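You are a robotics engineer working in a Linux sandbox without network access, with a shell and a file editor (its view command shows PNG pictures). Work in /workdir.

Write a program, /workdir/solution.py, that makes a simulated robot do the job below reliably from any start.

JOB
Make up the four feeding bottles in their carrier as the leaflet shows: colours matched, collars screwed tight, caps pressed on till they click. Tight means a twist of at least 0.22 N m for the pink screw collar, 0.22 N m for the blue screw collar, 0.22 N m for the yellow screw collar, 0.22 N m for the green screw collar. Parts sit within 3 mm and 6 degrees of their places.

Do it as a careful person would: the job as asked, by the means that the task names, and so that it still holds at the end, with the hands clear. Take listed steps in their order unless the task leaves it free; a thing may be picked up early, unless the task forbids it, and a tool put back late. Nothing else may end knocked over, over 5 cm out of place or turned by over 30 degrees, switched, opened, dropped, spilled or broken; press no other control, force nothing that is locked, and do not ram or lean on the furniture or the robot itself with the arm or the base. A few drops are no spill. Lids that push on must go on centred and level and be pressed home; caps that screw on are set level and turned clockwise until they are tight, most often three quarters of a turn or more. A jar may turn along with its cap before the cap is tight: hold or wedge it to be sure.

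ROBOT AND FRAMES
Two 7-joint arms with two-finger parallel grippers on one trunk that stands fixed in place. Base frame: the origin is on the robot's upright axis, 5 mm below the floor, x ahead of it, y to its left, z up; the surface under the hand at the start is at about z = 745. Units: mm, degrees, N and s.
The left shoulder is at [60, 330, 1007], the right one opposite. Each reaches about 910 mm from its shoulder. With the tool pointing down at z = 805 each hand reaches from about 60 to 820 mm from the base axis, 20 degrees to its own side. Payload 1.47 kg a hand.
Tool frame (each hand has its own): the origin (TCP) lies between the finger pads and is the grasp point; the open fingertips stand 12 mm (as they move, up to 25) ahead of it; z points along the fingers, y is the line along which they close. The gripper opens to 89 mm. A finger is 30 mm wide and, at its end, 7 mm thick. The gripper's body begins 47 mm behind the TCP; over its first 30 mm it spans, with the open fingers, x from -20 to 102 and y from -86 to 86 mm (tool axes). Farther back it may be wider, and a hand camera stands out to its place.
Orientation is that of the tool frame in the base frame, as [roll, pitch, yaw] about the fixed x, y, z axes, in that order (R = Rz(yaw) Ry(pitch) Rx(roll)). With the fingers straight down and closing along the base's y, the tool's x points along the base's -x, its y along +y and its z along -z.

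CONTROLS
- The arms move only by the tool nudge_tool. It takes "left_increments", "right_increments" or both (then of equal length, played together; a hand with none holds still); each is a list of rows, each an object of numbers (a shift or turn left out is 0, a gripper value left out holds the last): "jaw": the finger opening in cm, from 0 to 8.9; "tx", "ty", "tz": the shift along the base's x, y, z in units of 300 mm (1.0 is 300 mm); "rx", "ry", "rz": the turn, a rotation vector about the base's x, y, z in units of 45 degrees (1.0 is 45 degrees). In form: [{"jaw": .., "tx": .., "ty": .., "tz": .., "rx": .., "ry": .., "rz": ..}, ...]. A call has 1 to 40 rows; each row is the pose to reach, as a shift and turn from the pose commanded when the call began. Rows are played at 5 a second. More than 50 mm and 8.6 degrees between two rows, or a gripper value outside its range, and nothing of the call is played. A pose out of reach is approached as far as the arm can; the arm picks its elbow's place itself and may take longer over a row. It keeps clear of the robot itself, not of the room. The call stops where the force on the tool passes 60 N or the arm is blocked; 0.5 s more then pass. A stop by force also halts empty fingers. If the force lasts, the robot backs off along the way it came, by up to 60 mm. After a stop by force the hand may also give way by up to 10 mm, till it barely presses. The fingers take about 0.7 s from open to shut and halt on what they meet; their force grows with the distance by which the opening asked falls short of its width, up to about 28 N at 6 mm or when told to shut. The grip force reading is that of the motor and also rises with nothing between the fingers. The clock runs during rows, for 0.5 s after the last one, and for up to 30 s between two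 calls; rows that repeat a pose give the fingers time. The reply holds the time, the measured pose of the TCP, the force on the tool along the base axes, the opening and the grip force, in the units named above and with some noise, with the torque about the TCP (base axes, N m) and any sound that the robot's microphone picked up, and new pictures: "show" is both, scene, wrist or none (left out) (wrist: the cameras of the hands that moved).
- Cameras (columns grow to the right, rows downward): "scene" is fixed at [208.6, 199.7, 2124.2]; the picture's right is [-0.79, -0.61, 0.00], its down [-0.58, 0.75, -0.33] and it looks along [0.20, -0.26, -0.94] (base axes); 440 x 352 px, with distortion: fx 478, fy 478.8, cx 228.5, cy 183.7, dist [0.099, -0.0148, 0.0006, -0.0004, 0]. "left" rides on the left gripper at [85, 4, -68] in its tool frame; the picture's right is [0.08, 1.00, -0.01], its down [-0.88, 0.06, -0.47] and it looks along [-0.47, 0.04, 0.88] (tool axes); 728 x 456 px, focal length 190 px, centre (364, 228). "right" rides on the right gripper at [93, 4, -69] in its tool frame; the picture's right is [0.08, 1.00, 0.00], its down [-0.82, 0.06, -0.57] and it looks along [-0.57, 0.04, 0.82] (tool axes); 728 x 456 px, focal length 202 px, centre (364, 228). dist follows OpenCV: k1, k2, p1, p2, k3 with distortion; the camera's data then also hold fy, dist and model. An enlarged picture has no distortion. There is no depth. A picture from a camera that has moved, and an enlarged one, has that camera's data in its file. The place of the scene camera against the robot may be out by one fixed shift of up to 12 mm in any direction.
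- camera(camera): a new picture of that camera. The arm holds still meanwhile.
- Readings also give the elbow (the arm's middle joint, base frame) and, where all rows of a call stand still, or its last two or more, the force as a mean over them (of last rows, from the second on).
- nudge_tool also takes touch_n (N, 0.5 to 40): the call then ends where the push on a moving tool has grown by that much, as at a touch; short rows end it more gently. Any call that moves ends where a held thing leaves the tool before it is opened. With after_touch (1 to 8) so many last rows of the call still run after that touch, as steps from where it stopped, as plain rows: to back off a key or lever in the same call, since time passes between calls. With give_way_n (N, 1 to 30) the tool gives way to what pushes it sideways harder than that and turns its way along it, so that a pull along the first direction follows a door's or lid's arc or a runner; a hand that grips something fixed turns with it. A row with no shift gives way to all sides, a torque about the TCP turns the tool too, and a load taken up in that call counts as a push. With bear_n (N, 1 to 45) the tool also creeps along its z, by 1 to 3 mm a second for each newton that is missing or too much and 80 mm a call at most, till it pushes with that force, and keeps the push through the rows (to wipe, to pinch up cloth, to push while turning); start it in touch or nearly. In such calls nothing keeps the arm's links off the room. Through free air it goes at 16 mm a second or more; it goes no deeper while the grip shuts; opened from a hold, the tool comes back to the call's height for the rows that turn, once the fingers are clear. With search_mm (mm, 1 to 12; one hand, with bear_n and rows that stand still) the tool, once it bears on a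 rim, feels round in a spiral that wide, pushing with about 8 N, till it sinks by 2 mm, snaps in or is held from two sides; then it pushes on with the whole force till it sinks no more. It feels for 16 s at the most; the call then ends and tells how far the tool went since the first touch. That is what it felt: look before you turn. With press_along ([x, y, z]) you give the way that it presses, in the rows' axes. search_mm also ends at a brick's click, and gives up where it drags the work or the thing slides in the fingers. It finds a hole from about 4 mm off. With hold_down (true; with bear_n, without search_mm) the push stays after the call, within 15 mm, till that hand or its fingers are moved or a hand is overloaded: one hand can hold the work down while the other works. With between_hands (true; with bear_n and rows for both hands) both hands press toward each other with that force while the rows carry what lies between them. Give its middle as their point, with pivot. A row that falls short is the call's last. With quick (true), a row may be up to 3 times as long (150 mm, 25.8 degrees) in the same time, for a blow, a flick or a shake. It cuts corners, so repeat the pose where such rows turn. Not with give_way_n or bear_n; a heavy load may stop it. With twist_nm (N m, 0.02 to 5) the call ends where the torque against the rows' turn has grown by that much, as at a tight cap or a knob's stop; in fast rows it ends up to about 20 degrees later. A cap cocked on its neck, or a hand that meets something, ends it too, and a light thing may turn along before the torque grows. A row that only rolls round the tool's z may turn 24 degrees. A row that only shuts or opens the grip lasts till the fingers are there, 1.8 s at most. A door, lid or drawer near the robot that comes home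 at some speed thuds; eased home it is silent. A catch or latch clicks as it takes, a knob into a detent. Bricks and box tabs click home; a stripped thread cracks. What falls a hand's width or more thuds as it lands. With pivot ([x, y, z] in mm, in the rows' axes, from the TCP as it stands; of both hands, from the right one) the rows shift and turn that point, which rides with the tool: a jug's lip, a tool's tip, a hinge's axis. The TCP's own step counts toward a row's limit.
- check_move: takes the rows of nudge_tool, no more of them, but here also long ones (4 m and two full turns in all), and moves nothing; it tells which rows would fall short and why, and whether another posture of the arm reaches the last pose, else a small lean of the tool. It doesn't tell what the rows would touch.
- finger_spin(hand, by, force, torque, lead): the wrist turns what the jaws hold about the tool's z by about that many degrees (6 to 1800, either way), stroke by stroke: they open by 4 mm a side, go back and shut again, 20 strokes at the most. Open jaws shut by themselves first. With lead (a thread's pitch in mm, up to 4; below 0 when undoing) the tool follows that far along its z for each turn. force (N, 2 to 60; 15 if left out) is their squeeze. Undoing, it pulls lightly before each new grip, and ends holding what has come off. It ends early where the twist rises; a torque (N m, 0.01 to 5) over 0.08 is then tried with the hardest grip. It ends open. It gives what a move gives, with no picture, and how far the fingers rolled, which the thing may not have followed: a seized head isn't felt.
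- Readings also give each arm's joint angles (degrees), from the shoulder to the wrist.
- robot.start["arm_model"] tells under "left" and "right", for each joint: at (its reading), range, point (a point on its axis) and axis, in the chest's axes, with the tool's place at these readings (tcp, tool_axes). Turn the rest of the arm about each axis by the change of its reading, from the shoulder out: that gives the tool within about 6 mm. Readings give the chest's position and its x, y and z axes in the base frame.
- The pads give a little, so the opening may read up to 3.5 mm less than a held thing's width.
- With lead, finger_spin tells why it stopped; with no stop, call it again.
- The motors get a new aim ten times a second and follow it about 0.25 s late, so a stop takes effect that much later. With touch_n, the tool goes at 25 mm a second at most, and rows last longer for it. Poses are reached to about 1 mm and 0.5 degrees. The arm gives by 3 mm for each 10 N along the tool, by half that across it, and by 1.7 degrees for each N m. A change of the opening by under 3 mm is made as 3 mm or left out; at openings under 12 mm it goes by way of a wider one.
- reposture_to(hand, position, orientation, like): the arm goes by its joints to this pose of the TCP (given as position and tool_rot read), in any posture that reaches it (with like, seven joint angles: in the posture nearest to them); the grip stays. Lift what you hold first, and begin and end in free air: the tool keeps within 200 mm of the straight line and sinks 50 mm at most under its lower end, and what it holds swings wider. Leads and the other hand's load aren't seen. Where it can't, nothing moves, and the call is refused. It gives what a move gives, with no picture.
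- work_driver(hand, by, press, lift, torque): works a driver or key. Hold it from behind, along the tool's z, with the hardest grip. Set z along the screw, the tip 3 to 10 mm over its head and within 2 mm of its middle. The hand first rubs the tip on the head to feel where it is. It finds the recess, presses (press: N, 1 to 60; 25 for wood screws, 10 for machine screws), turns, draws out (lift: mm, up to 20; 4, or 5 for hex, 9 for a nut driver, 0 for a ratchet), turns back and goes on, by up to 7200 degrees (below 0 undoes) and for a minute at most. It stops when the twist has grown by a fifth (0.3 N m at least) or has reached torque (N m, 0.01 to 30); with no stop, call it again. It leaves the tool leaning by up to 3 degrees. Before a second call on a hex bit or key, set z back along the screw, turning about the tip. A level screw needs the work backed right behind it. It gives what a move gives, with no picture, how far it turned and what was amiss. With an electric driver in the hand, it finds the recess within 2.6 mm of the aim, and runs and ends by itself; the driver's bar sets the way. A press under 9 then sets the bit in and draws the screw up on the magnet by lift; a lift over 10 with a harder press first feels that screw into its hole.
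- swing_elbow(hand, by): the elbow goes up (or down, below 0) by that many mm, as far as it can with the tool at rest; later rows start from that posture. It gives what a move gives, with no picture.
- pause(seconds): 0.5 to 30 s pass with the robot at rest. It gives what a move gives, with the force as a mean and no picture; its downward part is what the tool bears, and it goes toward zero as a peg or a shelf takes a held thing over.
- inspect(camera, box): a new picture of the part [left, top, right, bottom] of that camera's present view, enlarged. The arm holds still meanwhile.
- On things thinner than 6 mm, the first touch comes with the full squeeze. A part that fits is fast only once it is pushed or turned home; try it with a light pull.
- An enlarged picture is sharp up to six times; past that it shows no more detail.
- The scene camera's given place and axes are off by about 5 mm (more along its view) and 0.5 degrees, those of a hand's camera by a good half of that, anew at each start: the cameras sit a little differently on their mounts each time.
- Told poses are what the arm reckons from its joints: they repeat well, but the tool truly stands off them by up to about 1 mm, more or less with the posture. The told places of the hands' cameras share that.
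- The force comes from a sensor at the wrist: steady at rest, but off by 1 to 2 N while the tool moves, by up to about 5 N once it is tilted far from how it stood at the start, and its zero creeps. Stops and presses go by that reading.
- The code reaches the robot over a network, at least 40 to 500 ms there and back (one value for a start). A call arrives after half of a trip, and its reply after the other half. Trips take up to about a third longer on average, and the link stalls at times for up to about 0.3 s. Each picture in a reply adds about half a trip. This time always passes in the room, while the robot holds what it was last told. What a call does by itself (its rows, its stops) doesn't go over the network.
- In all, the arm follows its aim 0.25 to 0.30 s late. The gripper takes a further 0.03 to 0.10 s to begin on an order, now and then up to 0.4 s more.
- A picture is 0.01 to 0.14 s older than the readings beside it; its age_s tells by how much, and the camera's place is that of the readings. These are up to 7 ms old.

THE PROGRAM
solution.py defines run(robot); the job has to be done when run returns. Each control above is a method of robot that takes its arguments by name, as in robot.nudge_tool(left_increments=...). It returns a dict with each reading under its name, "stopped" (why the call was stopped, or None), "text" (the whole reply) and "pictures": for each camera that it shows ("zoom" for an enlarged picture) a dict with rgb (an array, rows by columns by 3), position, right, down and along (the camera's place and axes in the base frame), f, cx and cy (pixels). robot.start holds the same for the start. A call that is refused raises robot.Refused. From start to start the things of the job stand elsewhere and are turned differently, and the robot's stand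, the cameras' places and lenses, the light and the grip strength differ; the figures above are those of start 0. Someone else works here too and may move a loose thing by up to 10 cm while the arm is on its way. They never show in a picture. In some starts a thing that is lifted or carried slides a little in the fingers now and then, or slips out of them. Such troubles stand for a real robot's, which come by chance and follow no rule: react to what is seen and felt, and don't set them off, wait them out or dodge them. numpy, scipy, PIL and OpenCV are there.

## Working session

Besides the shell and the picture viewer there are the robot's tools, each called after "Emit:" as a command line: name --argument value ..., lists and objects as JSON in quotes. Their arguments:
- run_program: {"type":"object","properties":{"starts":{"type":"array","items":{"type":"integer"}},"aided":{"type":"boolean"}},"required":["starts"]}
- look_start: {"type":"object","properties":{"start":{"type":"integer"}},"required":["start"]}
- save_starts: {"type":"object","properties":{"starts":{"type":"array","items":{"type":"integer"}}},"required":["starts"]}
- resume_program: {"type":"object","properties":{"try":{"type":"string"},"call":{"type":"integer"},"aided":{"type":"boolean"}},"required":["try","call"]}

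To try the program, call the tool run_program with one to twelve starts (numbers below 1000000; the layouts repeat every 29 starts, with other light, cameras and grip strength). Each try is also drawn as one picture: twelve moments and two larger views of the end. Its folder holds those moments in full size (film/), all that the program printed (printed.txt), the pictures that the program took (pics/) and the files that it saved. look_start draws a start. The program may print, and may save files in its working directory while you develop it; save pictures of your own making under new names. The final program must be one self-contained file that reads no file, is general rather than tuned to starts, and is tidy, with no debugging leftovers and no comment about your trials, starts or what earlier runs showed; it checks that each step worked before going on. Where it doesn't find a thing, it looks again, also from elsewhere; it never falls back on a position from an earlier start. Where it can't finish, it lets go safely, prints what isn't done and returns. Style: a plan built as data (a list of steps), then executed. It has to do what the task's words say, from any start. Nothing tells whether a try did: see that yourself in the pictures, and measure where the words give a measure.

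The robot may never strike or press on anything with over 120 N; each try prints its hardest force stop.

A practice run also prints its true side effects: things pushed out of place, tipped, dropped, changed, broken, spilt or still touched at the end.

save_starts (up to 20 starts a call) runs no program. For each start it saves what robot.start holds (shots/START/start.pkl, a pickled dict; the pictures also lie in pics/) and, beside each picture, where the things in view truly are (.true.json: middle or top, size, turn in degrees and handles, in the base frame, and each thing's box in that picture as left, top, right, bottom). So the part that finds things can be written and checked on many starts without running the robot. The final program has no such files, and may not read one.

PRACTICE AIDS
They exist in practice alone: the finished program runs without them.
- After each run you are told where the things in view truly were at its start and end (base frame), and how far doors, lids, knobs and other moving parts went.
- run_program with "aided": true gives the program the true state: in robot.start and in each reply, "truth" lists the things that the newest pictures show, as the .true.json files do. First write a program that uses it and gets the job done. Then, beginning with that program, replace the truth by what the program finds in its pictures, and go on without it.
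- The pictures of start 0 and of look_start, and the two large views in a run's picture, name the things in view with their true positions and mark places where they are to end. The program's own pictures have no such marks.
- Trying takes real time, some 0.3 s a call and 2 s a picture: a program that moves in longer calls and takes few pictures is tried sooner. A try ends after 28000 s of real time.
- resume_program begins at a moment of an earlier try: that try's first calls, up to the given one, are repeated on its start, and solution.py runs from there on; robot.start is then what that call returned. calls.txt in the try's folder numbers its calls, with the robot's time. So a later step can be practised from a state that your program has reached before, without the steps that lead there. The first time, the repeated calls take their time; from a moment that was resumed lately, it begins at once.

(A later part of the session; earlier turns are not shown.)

Emit:
run_program --starts '[0,17,23]'

```text
start 0: the program ran to its end; ended at 1334 s after 598 calls; force stops 0; side effects: none; picture: runs/014_start0/film.png
truly, at the start (base frame, mm): bottle carrier middle [597.0, -92.0, 764.0], turned -107.0 degrees; pink feeding bottle middle [685.0, 91.0, 808.0], turned 176.0 degrees; vent tube middle [678.0, 184.0, 790.0], turned -57.0 degrees; latex teat middle [547.0, 180.0, 770.0], turned 160.0 degrees; blue feeding bottle middle [642.0, -289.0, 808.0], turned -137.0 degrees; vent tube middle [628.0, 132.0, 790.0], turned -80.0 degrees; latex teat middle [468.0, 119.0, 770.0], turned -125.0 degrees; yellow feeding bottle middle [686.0, 255.0, 808.0], turned 19.0 degrees; vent tube middle [657.0, -408.0, 764.0], turned -23.0 degrees; latex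 teat middle [519.0, -357.0, 770.0], turned 152.0 degrees; green feeding bottle middle [631.0, -509.0, 808.0], turned 166.0 degrees; vent tube middle [569.0, -410.0, 790.0], turned 117.0 degrees; latex teat middle [403.0, -407.0, 770.0], turned -157.0 degrees; pink screw collar middle [529.0, -291.0, 762.0], turned -56.0 degrees; teat cap middle [616.0, 210.0, 771.0], turned -95.0 degrees; blue screw collar middle [531.0, 276.0, 762.0], turned 90.0 degrees
truly, at the end (base frame, mm): bottle carrier middle [582.0, -60.0, 764.0], turned -93.0 degrees; pink feeding bottle middle [632.0, -13.0, 815.0], turned 20.0 degrees; vent tube middle [530.0, -107.0, 848.0], turned -73.0 degrees; latex teat middle [535.0, -10.0, 896.0], turned -168.0 degrees; blue feeding bottle middle [628.0, -112.0, 815.0], turned -104.0 degrees; vent tube middle [535.0, -10.0, 848.0], turned -87.0 degrees; latex teat middle [633.0, -13.0, 896.0], turned -162.0 degrees; yellow feeding bottle middle [536.0, -10.0, 815.0], turned 43.0 degrees; vent tube middle [633.0, -13.0, 848.0], turned 55.0 degrees; latex teat middle [628.0, -112.0, 896.0], turned 165.0 degrees; green feeding bottle middle [531.0, -107.0, 815.0], turned -139.0 degrees; vent tube middle [628.0, -112.0, 848.0], turned 160.0 degrees; latex teat middle [530.0, -107.0, 896.0], turned -114.0 degrees; pink screw collar middle [632.0, -13.0, 873.0], turned 166.0 degrees; teat cap middle [616.0, 210.0, 771.0], turned -95.0 degrees; blue screw collar middle [531.0, 276.0, 762.0], turned 90.0 degrees
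stand a bottle in its pocket: the bottle is not on the pink bottle
put on a teat: the teat is not seen in the fingers
screw on a collar: the pink collar does not come tight
screw on a collar: the pink collar does not come tight
screw on a collar: the pink collar is not seen on its bottle
screw on a collar: the pink collar is not seen on its bottle
screw on a collar: the hand met something beside the pink bottle
Not done: the pink pocket (no cap, not screwed tight, not clicked shut)
Not done: the blue pocket (no collar, no cap, not screwed tight, not clicked shut)
Not done: the green pocket (no collar, no cap, not screwed tight, not clicked shut)
Not done: the yellow pocket (no collar, no cap, not screwed tight, not clicked shut)

start 17: the program ran to its end; ended at 1526 s after 738 calls; force stops 0; side effects: none; picture: runs/014_start17/film.png
truly, at the start (base frame, mm): bottle carrier middle [501.0, 12.0, 760.0], turned -95.0 degrees; pink feeding bottle middle [777.0, -273.0, 798.0], turned -61.0 degrees; vent tube middle [720.0, 350.0, 781.0], turned 15.0 degrees; latex teat middle [508.0, 296.0, 765.0], turned 157.0 degrees; blue feeding bottle middle [664.0, 367.0, 802.0], turned 52.0 degrees; vent tube middle [579.0, 227.0, 784.0], turned -45.0 degrees; latex teat middle [437.0, 260.0, 765.0], turned 134.0 degrees; yellow feeding bottle middle [609.0, -341.0, 802.0], turned -100.0 degrees; vent tube middle [597.0, -266.0, 784.0], turned 15.0 degrees; latex teat middle [476.0, -226.0, 765.0], turned 32.0 degrees; green feeding bottle middle [638.0, 167.0, 802.0], turned 178.0 degrees; vent tube middle [514.0, -297.0, 784.0], turned 14.0 degrees; latex teat middle [387.0, -256.0, 765.0], turned -73.0 degrees; pink screw collar middle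 [491.0, -164.0, 757.0], turned 34.0 degrees; teat cap middle [597.0, 289.0, 767.0], turned 85.0 degrees; blue screw collar middle [418.0, -183.0, 757.0], turned -79.0 degrees
truly, at the end (base frame, mm): bottle carrier middle [462.0, 39.0, 760.0], turned -86.0 degrees; pink feeding bottle middle [506.0, 89.0, 808.0], turned -157.0 degrees; vent tube middle [411.0, 81.0, 839.0], turned 17.0 degrees; latex teat middle [511.0, -6.0, 885.0], turned 76.0 degrees; blue feeding bottle middle [512.0, -5.0, 808.0], turned 20.0 degrees; vent tube middle [505.0, 89.0, 839.0], turned 170.0 degrees; latex teat middle [411.0, 81.0, 885.0], turned 113.0 degrees; yellow feeding bottle middle [411.0, 81.0, 808.0], turned -62.0 degrees; vent tube middle [512.0, -6.0, 839.0], turned 44.0 degrees; latex teat middle [418.0, -12.0, 885.0], turned 31.0 degrees; green feeding bottle middle [418.0, -12.0, 808.0], turned 167.0 degrees; vent tube middle [418.0, -12.0, 839.0], turned 63.0 degrees; latex teat middle [505.0, 89.0, 885.0], turned 141.0 degrees; pink screw collar middle [506.0, 89.0, 864.0], turned 17.0 degrees; teat cap middle [597.0, 291.0, 767.0], turned 85.0 degrees; blue screw collar middle [418.0, -183.0, 757.0], turned -79.0 degrees
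stand a bottle in its pocket: the bottle is not on the pink bottle
put in a vent tube: the fingers met something beside the tube
screw on a collar: the pink collar does not come tight
screw on a collar: the hand met something beside the pink bottle
screw on a collar: the pink collar does not come tight
screw on a collar: the pink collar does not come tight
screw on a collar: the pink collar does not come tight
Not done: the pink pocket (no cap, not screwed tight, not clicked shut)
Not done: the blue pocket (no collar, no cap, not screwed tight, not clicked shut)
Not done: the green pocket (no collar, no cap, not screwed tight, not clicked shut)
Not done: the yellow pocket (no collar, no cap, not screwed tight, not clicked shut)

start 23: the program ran to its end; ended at 608 s after 213 calls; force stops 0; side effects: none; picture: runs/014_start23/film.png
truly, at the start (base frame, mm): bottle carrier middle [707.0, 93.0, 762.0], turned 24.0 degrees; pink feeding bottle middle [700.0, 526.0, 803.0], turned 50.0 degrees; vent tube middle [691.0, 420.0, 786.0], turned 105.0 degrees; latex teat middle [584.0, 400.0, 767.0], turned -55.0 degrees; blue feeding bottle middle [757.0, -82.0, 803.0], turned 153.0 degrees; vent tube middle [656.0, 379.0, 786.0], turned -81.0 degrees; latex teat middle [509.0, 369.0, 767.0], turned -141.0 degrees; yellow feeding bottle middle [819.0, -216.0, 803.0], turned 23.0 degrees; vent tube middle [795.0, -157.0, 786.0], turned 19.0 degrees; latex teat middle [679.0, -227.0, 767.0], turned -143.0 degrees; green feeding bottle middle [727.0, 361.0, 803.0], turned 94.0 degrees; vent tube middle [749.0, -216.0, 786.0], turned 137.0 degrees; latex teat middle [640.0, -268.0, 767.0], turned -166.0 degrees; pink screw collar middle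 [562.0, 485.0, 760.0], turned 20.0 degrees; teat cap middle [638.0, 455.0, 769.0], turned 88.0 degrees; blue screw collar middle [514.0, 431.0, 760.0], turned 49.0 degrees
truly, at the end (base frame, mm): bottle carrier middle [670.0, 94.0, 762.0], turned 4.0 degrees; pink feeding bottle middle [700.0, 526.0, 803.0], turned 50.0 degrees; vent tube middle [691.0, 420.0, 786.0], turned 105.0 degrees; latex teat middle [584.0, 400.0, 767.0], turned -55.0 degrees; blue feeding bottle middle [757.0, -82.0, 803.0], turned 153.0 degrees; vent tube middle [656.0, 379.0, 786.0], turned -81.0 degrees; latex teat middle [509.0, 369.0, 767.0], turned -141.0 degrees; yellow feeding bottle middle [819.0, -216.0, 803.0], turned 23.0 degrees; vent tube middle [795.0, -157.0, 786.0], turned 19.0 degrees; latex teat middle [679.0, -227.0, 767.0], turned -143.0 degrees; green feeding bottle middle [719.0, 51.0, 809.0], turned 93.0 degrees; vent tube middle [749.0, -216.0, 786.0], turned 137.0 degrees; latex teat middle [640.0, -268.0, 767.0], turned -166.0 degrees; pink screw collar middle [562.0, 485.0, 760.0], turned 20.0 degrees; teat cap middle [638.0, 455.0, 769.0], turned 88.0 degrees; blue screw collar middle [514.0, 431.0, 760.0], turned 49.0 degrees
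stand a bottle in its pocket: the bottle is not on the green bottle
stand a bottle in its pocket: the bottle is not on the green bottle
stand a bottle in its pocket: the bottle is not on the green bottle
stand a bottle in its pocket: the bottle is not on the green bottle
stand a bottle in its pocket: the bottle is not on the green bottle
Not done: the pink pocket (no bottle, no tube, no teat, no collar, no cap, not screwed tight, not clicked shut)
Not done: the blue pocket (no bottle, no tube, no teat, no collar, no cap, not screwed tight, not clicked shut)
Not done: the green pocket (no bottle, no tube, no teat, no collar, no cap, not screwed tight, not clicked shut)
Not done: the yellow pocket (no bottle, no tube, no teat, no collar, no cap, not screwed tight, not clicked shut)
```

```bash
cd /workdir; grep -v stock runs/014_start0/log.txt | sed -n 5,48p | cut -c1-190; echo ...; grep -v stock runs/014_start0/log.txt | awk '/STEP.*collar 0/{f=1} f' | head -60 | cut -c1-190
```

```text
  86.1 missing []
 111.4    short right [596.6 -92.4 768. ] [596.4 -92.8 781.1] 0.20
 113.5 calibrated right [0.4 4.3 0.1 0.1 0.1 0.1] [596.6 -92.4 745.6] -16.92 1.066 756.30
 131.3    short left [ 601.4 -100.6  770.6] [ 601.5 -100.8  783.5] 0.31
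 133.4 calibrated left [-1.5  1.1 -0.1  0.1  0.4  0.2] [597.1 -91.8 745.4] -17.15 1.068 756.12
 137.1 missing []
 137.1 STEP 2 have the carrier within reach 0 cpu 69
 137.1 STEP 3 stand a bottle in its pocket 0 cpu 73
 137.1 choice 0.31 [684.6  90.8 749.2] 0.00 left 12.00 56.34 160 0.03 pink
 170.1 shows bottle pink [684.8  91.3 750. ] tilt 0.0 match 0.64 colour 0.29
 177.2 grasp bottle width 56.3 opening 56.3 force 28.2 [-0.1  0.  -0.1]
 182.1 load [-0.2 -0.3 -0.1] lean 0.0 0.52 0.52
 182.1 shows bottle pink [631.8 -44.9 806. ] tilt 0.3 match 0.52 colour 0.23
 182.1 carrier [596.7 -91.8 745.6] -17.2 0.66
 182.1 shows ring pink [658.1 -59.4 756.2] tilt 0.0 match 0.69 colour 0.52
 187.3 placed bottle pink left 0.3 [ 0.1 -0.1  0.3] [-0.1  0.4  1.4]
 191.9 top bottle pink [0.2 0.1 0.8] tilt 0.2 0.67 0.68
 191.9 shows bottle pink [658.3 -59.2 757. ] tilt 0.2 match 0.67 colour 0.02
 191.9 TROUBLE stand a bottle in its pocket the bottle is not on the pink bottle
 231.0 carrier again (array([596.6, -92.4, 745.2]), np.float64(-16.91568338970801), np.float64(0.6610142571754821)) (array([596.6, -92.4, 745.2]), np.float64(-16.916468435454373), np.float64
 231.0 missing []
 231.0 STEP 4 stand a bottle in its pocket 1 cpu 119
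 231.0 choice 0.27 [657.9 -59.4 754.8] 0.00 right 0.00 56.34 240 0.11 pink
 265.9 shows bottle pink [658.3 -59.8 756.2] tilt 0.1 match 0.55 colour 0.40
 273.4 grasp bottle width 56.3 opening 55.7 force 27.5 [0.1 0.1 0.4]
 279.5 load [ 0.1 -0.   0.5] lean 0.1 0.58 0.58
 279.5 shows bottle pink [657.6 -59.7 815.6] tilt 0.1 match 0.58 colour 0.36
 279.5 carrier [596.5 -92.8 745.5] -16.9 0.55
 279.5 shows ring pink [657.7 -60.1 756.2] tilt 0.0 match 0.58 colour 0.56
 284.9 placed bottle pink left -0.1 [ 0.3  0.1 -0.1] [0.  0.4 0.7]
 289.6 top bottle pink [ 0.1  0.1 -0.3] tilt 0.1 0.63 0.63
 289.6 shows bottle pink [657.8 -60.1 755.9] tilt 0.1 match 0.63 colour 0.30
 289.6 STEP 5 stand a bottle in its pocket 0 cpu 121
 289.6 choice 0.02 [ 641.4 -289.5  749.7] 0.00 right 0.00 56.34 180 0.01 blue
 293.5 shows bottle blue [ 641.6 -289.6  749.8] tilt 0.0 match 0.60 colour 0.40
 300.5 grasp bottle width 56.3 opening 56.3 force 28.1 [0.1 0.1 0.5]
 305.0 load [0.2 0.2 0.5] lean 0.2 0.58 0.58
 305.0 shows bottle blue [ 629.6 -154.   895.9] tilt 0.0 match 0.58 colour 0.39
 305.0 carrier [596.5 -92.3 745.3] -16.9 0.60
 305.0 shows ring blue [ 628.9 -153.4  756.2] tilt 0.0 match 0.66 colour 0.79
 313.6 placed bottle blue left -0.5 [ 0.3 -0.4 -0.5] [0.2 0.1 0. ]
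 318.3 top bottle blue [-0.  -0.1  0.2] tilt 0.2 0.69 0.69
 318.3 shows bottle blue [ 628.9 -153.5  756.4] tilt 0.2 match 0.69 colour 0.32
 318.3 STEP 6 stand a bottle in its pocket 0 cpu 122
...
 718.2 STEP 17 screw on a collar 0 cpu 171
 718.2 choice 0.23 [ 528.8 -290.8  750.4] 0.00 right 0.00 58.26 170 0.12 pink
 722.3 shows collar pink [ 528.6 -291.2  749.9] tilt 0.2 match 0.70 colour 0.55
 734.0 grasp collar width 58.3 opening 57.7 force 27.4 [-0.1  0.4  0.8]
 739.1 load [ 0.2  0.1 -0.3] lean 0.4 0.63 0.63
 739.1 shows collar pink [614.4 -74.8 937. ] tilt 0.2 match 0.63 colour 0.58
 739.1 carrier [596.8 -92.6 745.4] -17.0 0.58
 739.1 shows teat latex [657.4 -60.1 875.7] tilt 0.0 match 0.79 colour 0.42
 745.3 placed collar pink left -0.2 [ 0.4 -0.1 -0.2] [-0.2  0.2  2.4]
 749.9 top collar pink [ 1.6 -0.5 -0.1] tilt 0.2 0.65 0.65
 749.9 shows collar pink [659.1 -60.6 867.1] tilt 0.2 match 0.65 colour 0.28
 749.9 twist pink 2.63 left [-0.2 -1.  -0.2] [658.7 -52.8 821.6] [   9.4   66.4    7.9   64.7   78.4   76.9 -129.5] turner tilt 0.00 8
 770.5 holder 56.8 27.5 [0.1 0.2 0.4] [  -8.3   73.9   41.2   66.2   47.7   61.6 -122.4]
 776.3 shows collar pink [657.3 -60.7 867.2] tilt 0.1 match 0.73 colour 0.50
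 789.5    stroke 70 twist 0.00 [-0.1  0.1  3.3] [-0.1 -0.1  0.1] 58.9
 799.2    stroke 140 twist 0.00 [0.6 0.3 0.9] [-0.1 -0.   0. ] 58.9
 808.6    stroke 210 twist 0.00 [0.1 0.4 1. ] [-0.  -0.1  0. ] 58.9
 818.1    stroke 280 twist 0.00 [-0.2  0.3  1. ] [-0.1 -0.1  0.1] 58.3
 827.8    stroke 350 twist 0.00 [0.4 0.4 0.9] [-0.  -0.1  0. ] 58.0
 838.0    stroke 420 twist 0.00 [-0.6  0.6  1.5] [-0.3  0.   0. ] 57.7
 845.3    told right ['stopped in row 5 (right hand): the torque grew by the amount asked; the commanded pose is now the measured one']
 845.3    short right [657.3 -60.7 886.4] [657.3 -60.7 887.5] 54.30
 846.2    snug 438 twist 0.00 [-0.8  0.1  0.9] [-0.1 -0.1  0.2]
 848.4    told right ['stopped in row 6 (right hand): the torque grew by the amount asked; the commanded pose is now the measured one']
 848.4    short right [657.3 -60.7 886.4] [656.9 -60.3 887.3] 35.20
 849.4    snug 457 twist 0.00 [-2.2  0.8  1.3] [-0.1 -0.1  0.7]
 850.3    told right ['stopped in row 1 (right hand): the torque grew by the amount asked; the commanded pose is now the measured one']
 850.3    short right [657.3 -60.7 886.4] [656.9 -60.4 887.5] 34.10
 851.2    snug 458 twist 0.00 [-1.7  0.2  2.8] [-0.1 -0.1  0.6]
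 852.2    told right ['stopped in row 2 (right hand): the torque grew by the amount asked; the commanded pose is now the measured one']
 852.2    short right [657.3 -60.7 886.4] [656.3 -60.5 887.5] 32.80
 853.1    snug 459 twist 0.00 [-2.1 -0.5  3.4] [-0.1  0.   0.1]
 854.3    told right ['stopped in row 3 (right hand): the torque grew by the amount asked; the commanded pose is now the measured one']
 854.3    short right [657.3 -60.7 886.4] [656.4 -60.1 887.4] 30.30
 855.3    snug 462 twist 0.00 [-2.5  0.9  2.5] [-0.1  0.   0.2]
 856.3    told right ['stopped in row 2 (right hand): the torque grew by the amount asked; the commanded pose is now the measured one']
 856.3    short right [657.3 -60.7 886.4] [656.7 -58.8 887.3] 28.50
 857.2    snug 464 twist 0.00 [-2.4  2.   2.7] [ 0.1 -0.1  0.5]
 858.0    told right ['stopped in row 1 (right hand): the torque grew by the amount asked; the commanded pose is now the measured one']
 858.0    short right [657.3 -60.7 886.4] [656.3 -59.9 887.3] 27.40
 858.9    snug 465 twist 0.00 [-1.6  2.   2.3] [-0.1 -0.1  0.5]
 860.1    told right ['stopped in row 3 (right hand): the torque grew by the amount asked; the commanded pose is now the measured one']
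 860.1    short right [657.3 -60.7 886.4] [656.  -60.  887.3] 25.90
 861.0    snug 466 twist 0.00 [-3.2  0.8  1.6] [0.1 0.1 0.3]
 862.0    told right ['stopped in row 2 (right hand): the torque grew by the amount asked; the commanded pose is now the measured one']
 862.0    short right [657.3 -60.7 886.4] [655.8 -59.  887.2] 24.90
 862.9    snug 467 twist 0.00 [-2.9  1.9  1.5] [ 0.  -0.   0.6]
 863.9    told right ['stopped in row 2 (right hand): the torque grew by the amount asked; the commanded pose is now the measured one']
 863.9    short right [657.3 -60.7 886.4] [655.4 -58.8 887.2] 23.70
 865.0    snug 468 twist 0.00 [-4.9  1.4  2.7] [-0.1  0.1  0.3]
 866.1    told right ['stopped in row 3 (right hand): the torque grew by the amount asked; the commanded pose is now the measured one']
 866.1    short right [657.3 -60.7 886.4] [654.5 -57.5 887.6] 21.90
 867.0    snug 470 twist 0.00 [-5.   2.6  2.9] [0.  0.1 0.3]
 868.0    told right ['stopped in row 2 (right hand): the torque grew by the amount asked; the commanded pose is now the measured one']
 868.0    short right [657.3 -60.7 886.4] [654.1 -57.  887.6] 20.91
 868.9    snug 471 twist 0.00 [-5.5  2.7  2.6] [0.2 0.1 0.5]
 869.9    told right ['stopped in row 2 (right hand): the torque grew by the amount asked; the commanded pose is now the measured one']
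 869.9    short right [657.3 -60.7 886.4] [654.1 -57.5 887.6] 19.52
 870.8    snug 473 twist 0.00 [-6.2  0.7  3.9] [0.3 0.4 0.2]
 871.8    told right ['stopped in row 2 (right hand): the torque grew by the amount asked; the commanded pose is now the measured one']
```

```bash
cd /workdir && grep -v stock runs/014_start0/log.txt | grep -B6 -A14 'TROUBLE put on a teat' | cut -c1-170; echo; grep -v stock runs/014_start17/log.txt | grep -B7 -A32 'TROUBLE put in a vent' | cut -c1-170; ls runs/014_start0 | grep -E 'k0(19|5|6)' | tr '\n' ' ';  ls runs/014_start17 | grep tube | tr '\n' ' '
```

```text
 551.8 STEP 13 put on a teat 0 cpu 147
 551.8 choice 0.24 [ 518.9 -356.1  750.2] 0.00 right 0.00 33.72 230 0.22 blue
 556.8 shows teat latex [ 519.1 -356.3  749.7] tilt 0.2 match 0.77 colour 0.95
 563.2 grasp teat width 33.7 opening 32.5 force 2.0 [-0.5  0.1  0.6]
 568.0 load [-0.2  0.1  0.1] lean 0.4 0.70 0.70
 568.0 shows teat latex [ 615.1 -158.8  945.4] tilt 0.2 match 0.70 colour 0.23
 568.0 TROUBLE put on a teat the teat is not seen in the fingers
 575.6    short right [ 519.  -376.5  776.5] [ 519.4 -376.3  778.7] 0.23
 614.0 carrier again (array([597. , -92.3, 745.4]), np.float64(-17.444315299242792), np.float64(0.5312014396773586)) (array([ 608.6, -155.5,  745.5]), np.float64(-60.1908
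 614.0 missing []
 614.0 STEP 14 put on a teat 1 cpu 165
 614.0 choice 0.24 [ 519.2 -375.2  749.9] 0.00 right 0.00 33.72 180 0.09 blue
 633.9 shows teat latex [ 519.2 -375.8  749.7] tilt 0.1 match 0.78 colour 0.95
 640.8 grasp teat width 33.7 opening 31.9 force 1.4 [-0.1 -0.2  1. ]
 646.2 load [0.2 0.  0.3] lean 0.5 0.69 0.68
 646.2 shows teat latex [ 606.5 -172.5  935.3] tilt 0.5 match 0.69 colour 0.46
 646.2 carrier [596.3 -92.1 745.5] -17.0 0.53
 646.2 shows tube teal [ 629.  -153.3  807.6] tilt 0.0 match 0.83 colour 0.85
 652.1 placed teat blue left -0.7 [ 0.1  0.  -0.7] [-0.2  0.2  0.5]
 656.7 top teat blue [ 0.2  0.3 -0.2] tilt 0.1 0.78 0.78
 656.7 shows teat latex [ 629.2 -153.1  875.5] tilt 0.1 match 0.78 colour 0.38

 398.4 placed bottle green left 0.6 [ 0.3 -0.3  0.6] [0.2 0.1 1.9]
 402.9 top bottle green [-0.1 -0.7  0.5] tilt 0.1 0.60 0.61
 402.9 shows bottle green [449.3 -30.5 752.8] tilt 0.1 match 0.60 colour 0.25
 402.9 STEP 8 put in a vent tube 0 cpu 131
 402.9 choice 4.21 [713.8 363.2 818.7] 158.13 left 180.00 7.97 50 0.20 blue
 415.5 shows tube teal [713.3 364.5 818.2] tilt 157.3 match 0.82 colour 0.79
 418.4    short left [716.8 357.6 799.6] [716.8 358.5 846.6] 0.07
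 418.4 TROUBLE put in a vent tube the fingers met something beside the tube
 462.2 carrier again (array([500.3,  12.7, 742.1]), np.float64(-5.1348705836777055), np.float64(0.5236197823928898)) (array([500.4,  12.7, 742.1]), np.float64(-5.13698639
 462.2 missing []
 462.2 STEP 9 put in a vent tube 1 cpu 174
 462.2 choice 4.16 [716.9 335.5 821.6] 173.05 left 180.00 7.97 140 0.11 yellow
 496.8 shows tube teal [716.9 336.2 821.6] tilt 172.5 match 0.82 colour 0.86
 502.6 grasp tube width 8.0 opening 8.0 force 27.5 [ 0.2 -0.1 -0.4]
 504.5 handover [ 469.9   17.6 1032.4] [ 0. -1. -0.] [ 470.   -53.1 1032.1] [ 0.  1. -0.] [  9.8   5.3   0.6 132.9  97.8  82.9   1.3] [  4.2   4.7   0.5 133.9  93.6  86.8
 519.0 load [0.4 0.3 0.2] lean 0.2 0.73 0.73
 519.0 shows tube teal [ 470.2   37.7 1032.5] tilt 89.9 match 0.73 colour 0.87
 519.0 shows tube teal [ 469.1   36.1 1033.5] tilt 89.9 match 0.81 colour 0.82
 524.4 grasp tube width 22.3 opening 22.0 force 27.8 [-2.2  0.   1.4]
 536.6 load [-0.1 -0.3 -0.2] lean 0.3 0.81 0.81
 536.6 shows tube teal [457.7  63.8 892.3] tilt 0.4 match 0.81 colour 0.91
 536.6 carrier [500.7  13.1 742.1] -5.0 0.34
 536.6 shows bottle yellow [458.2  63.8 752.4] tilt 0.0 match 0.55 colour 0.43
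 543.0 placed tube yellow left -0.3 [ 0.5  0.5 -0.3] [ 0.  -0.4  1.4]
 547.2 top tube yellow [ 0.6 -0.2 -0.3] tilt 0.0 0.79 0.79
 547.2 shows tube teal [458.8  63.5 801.4] tilt 0.0 match 0.79 colour 0.92
 547.2 STEP 10 put in a vent tube 0 cpu 188
 547.2 choice 0.03 [575.4 230.  747.2] 3.79 left 0.00 22.29 170 0.01 pink
 560.1 shows tube teal [576.2 228.7 746.1] tilt 2.9 match 0.62 colour 0.92
 564.8 grasp tube width 22.3 opening 22.0 force 27.3 [-0.3 -1.6  1.2]
 569.2 load [ 1.2  0.3 -0.4] lean 2.9 0.74 0.80
 569.2 shows tube teal [552.9  53.1 901.7] tilt 2.8 match 0.80 colour 0.92
 569.2 carrier [499.6  12.6 742. ] -5.4 0.58
 569.2 shows bottle pink [551.3  54.7 752.4] tilt 0.0 match 0.56 colour 0.25
 576.1 placed tube pink left -0.4 [ 0.5  0.3 -0.4] [-0.6 -0.4 -0.1]
 580.6 top tube pink [ 1.  -0.3  0.2] tilt 0.2 0.77 0.78
 580.6 shows tube teal [552.1  54.4 801.9] tilt 0.2 match 0.77 colour 0.91
 580.6 STEP 11 put in a vent tube 0 cpu 193
 580.6 choice 0.04 [ 597.1 -265.3  746.7] 0.58 right 0.00 22.29 190 0.02 blue
 590.7 shows tube teal [ 597.  -265.3  746.2] tilt 0.1 match 0.75 colour 0.93
k0191_bottle.jpg k0507_bottle.jpg k0507_tube.jpg k0518_tube.jpg k0530_teat.jpg k0542_teat.jpg k0542_tube.jpg k0551_teat.jpg k0556_teat.jpg k0568_teat.jpg k0633_teat.jpg k0646_teat.jpg k0646_tube.jpg k0656_teat.jpg k0666_teat.jpg k0677_teat.jpg k0677_tube.jpg k0688_teat.jpg k0696_teat.jpg k0415_tube.jpg k0496_tube.jpg k0519_tube.jpg k0536_tube.jpg k0547_tube.jpg k0560_tube.jpg k0569_tube.jpg k0580_tube.jpg k0590_tube.jpg k0600_tube.jpg k0611_tube.jpg k0616_tube.jpg k0625_tube.jpg k0637_tube.jpg k0659_tube.jpg k0687_tube.jpg k0712_tube.jpg k0742_tube.jpg 
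```

```bash
cd /workdir && cat dev/mont.py | head -12; R=runs/014_start0; python3 dev/mont.py a 3 $R/k0191_bottle.jpg $R/k0568_teat.jpg $R/k0739_collar.jpg $R/k0776_collar.jpg runs/014_start17/k0519_tube.jpg runs/014_start17/k0536_tube.jpg
```

```text
import sys,cv2,numpy as np
out=sys.argv[1]; n=int(sys.argv[2]); fs=sys.argv[3:]
ims=[cv2.imread(f) for f in fs]
h=max(i.shape[0] for i in ims); w=max(i.shape[1] for i in ims)
L=[]
for i,f in zip(ims,fs):
    c=np.zeros((h,w,3),np.uint8); c[:i.shape[0],:i.shape[1]]=i
    cv2.putText(c,f.split('/')[-1][:-4],(4,16),0,0.55,(0,0,255),2); L.append(c)
while len(L)%n: L.append(L[0]*0)
M=np.vstack([np.hstack(L[i:i+n]) for i in range(0,len(L),n)])
if M.shape[1]>1600: M=cv2.resize(M,None,fx=1600/M.shape[1],fy=1600/M.shape[1],interpolation=cv2.INTER_AREA)
cv2.imwrite('/workdir/pics/'+out+'.png',M)
```

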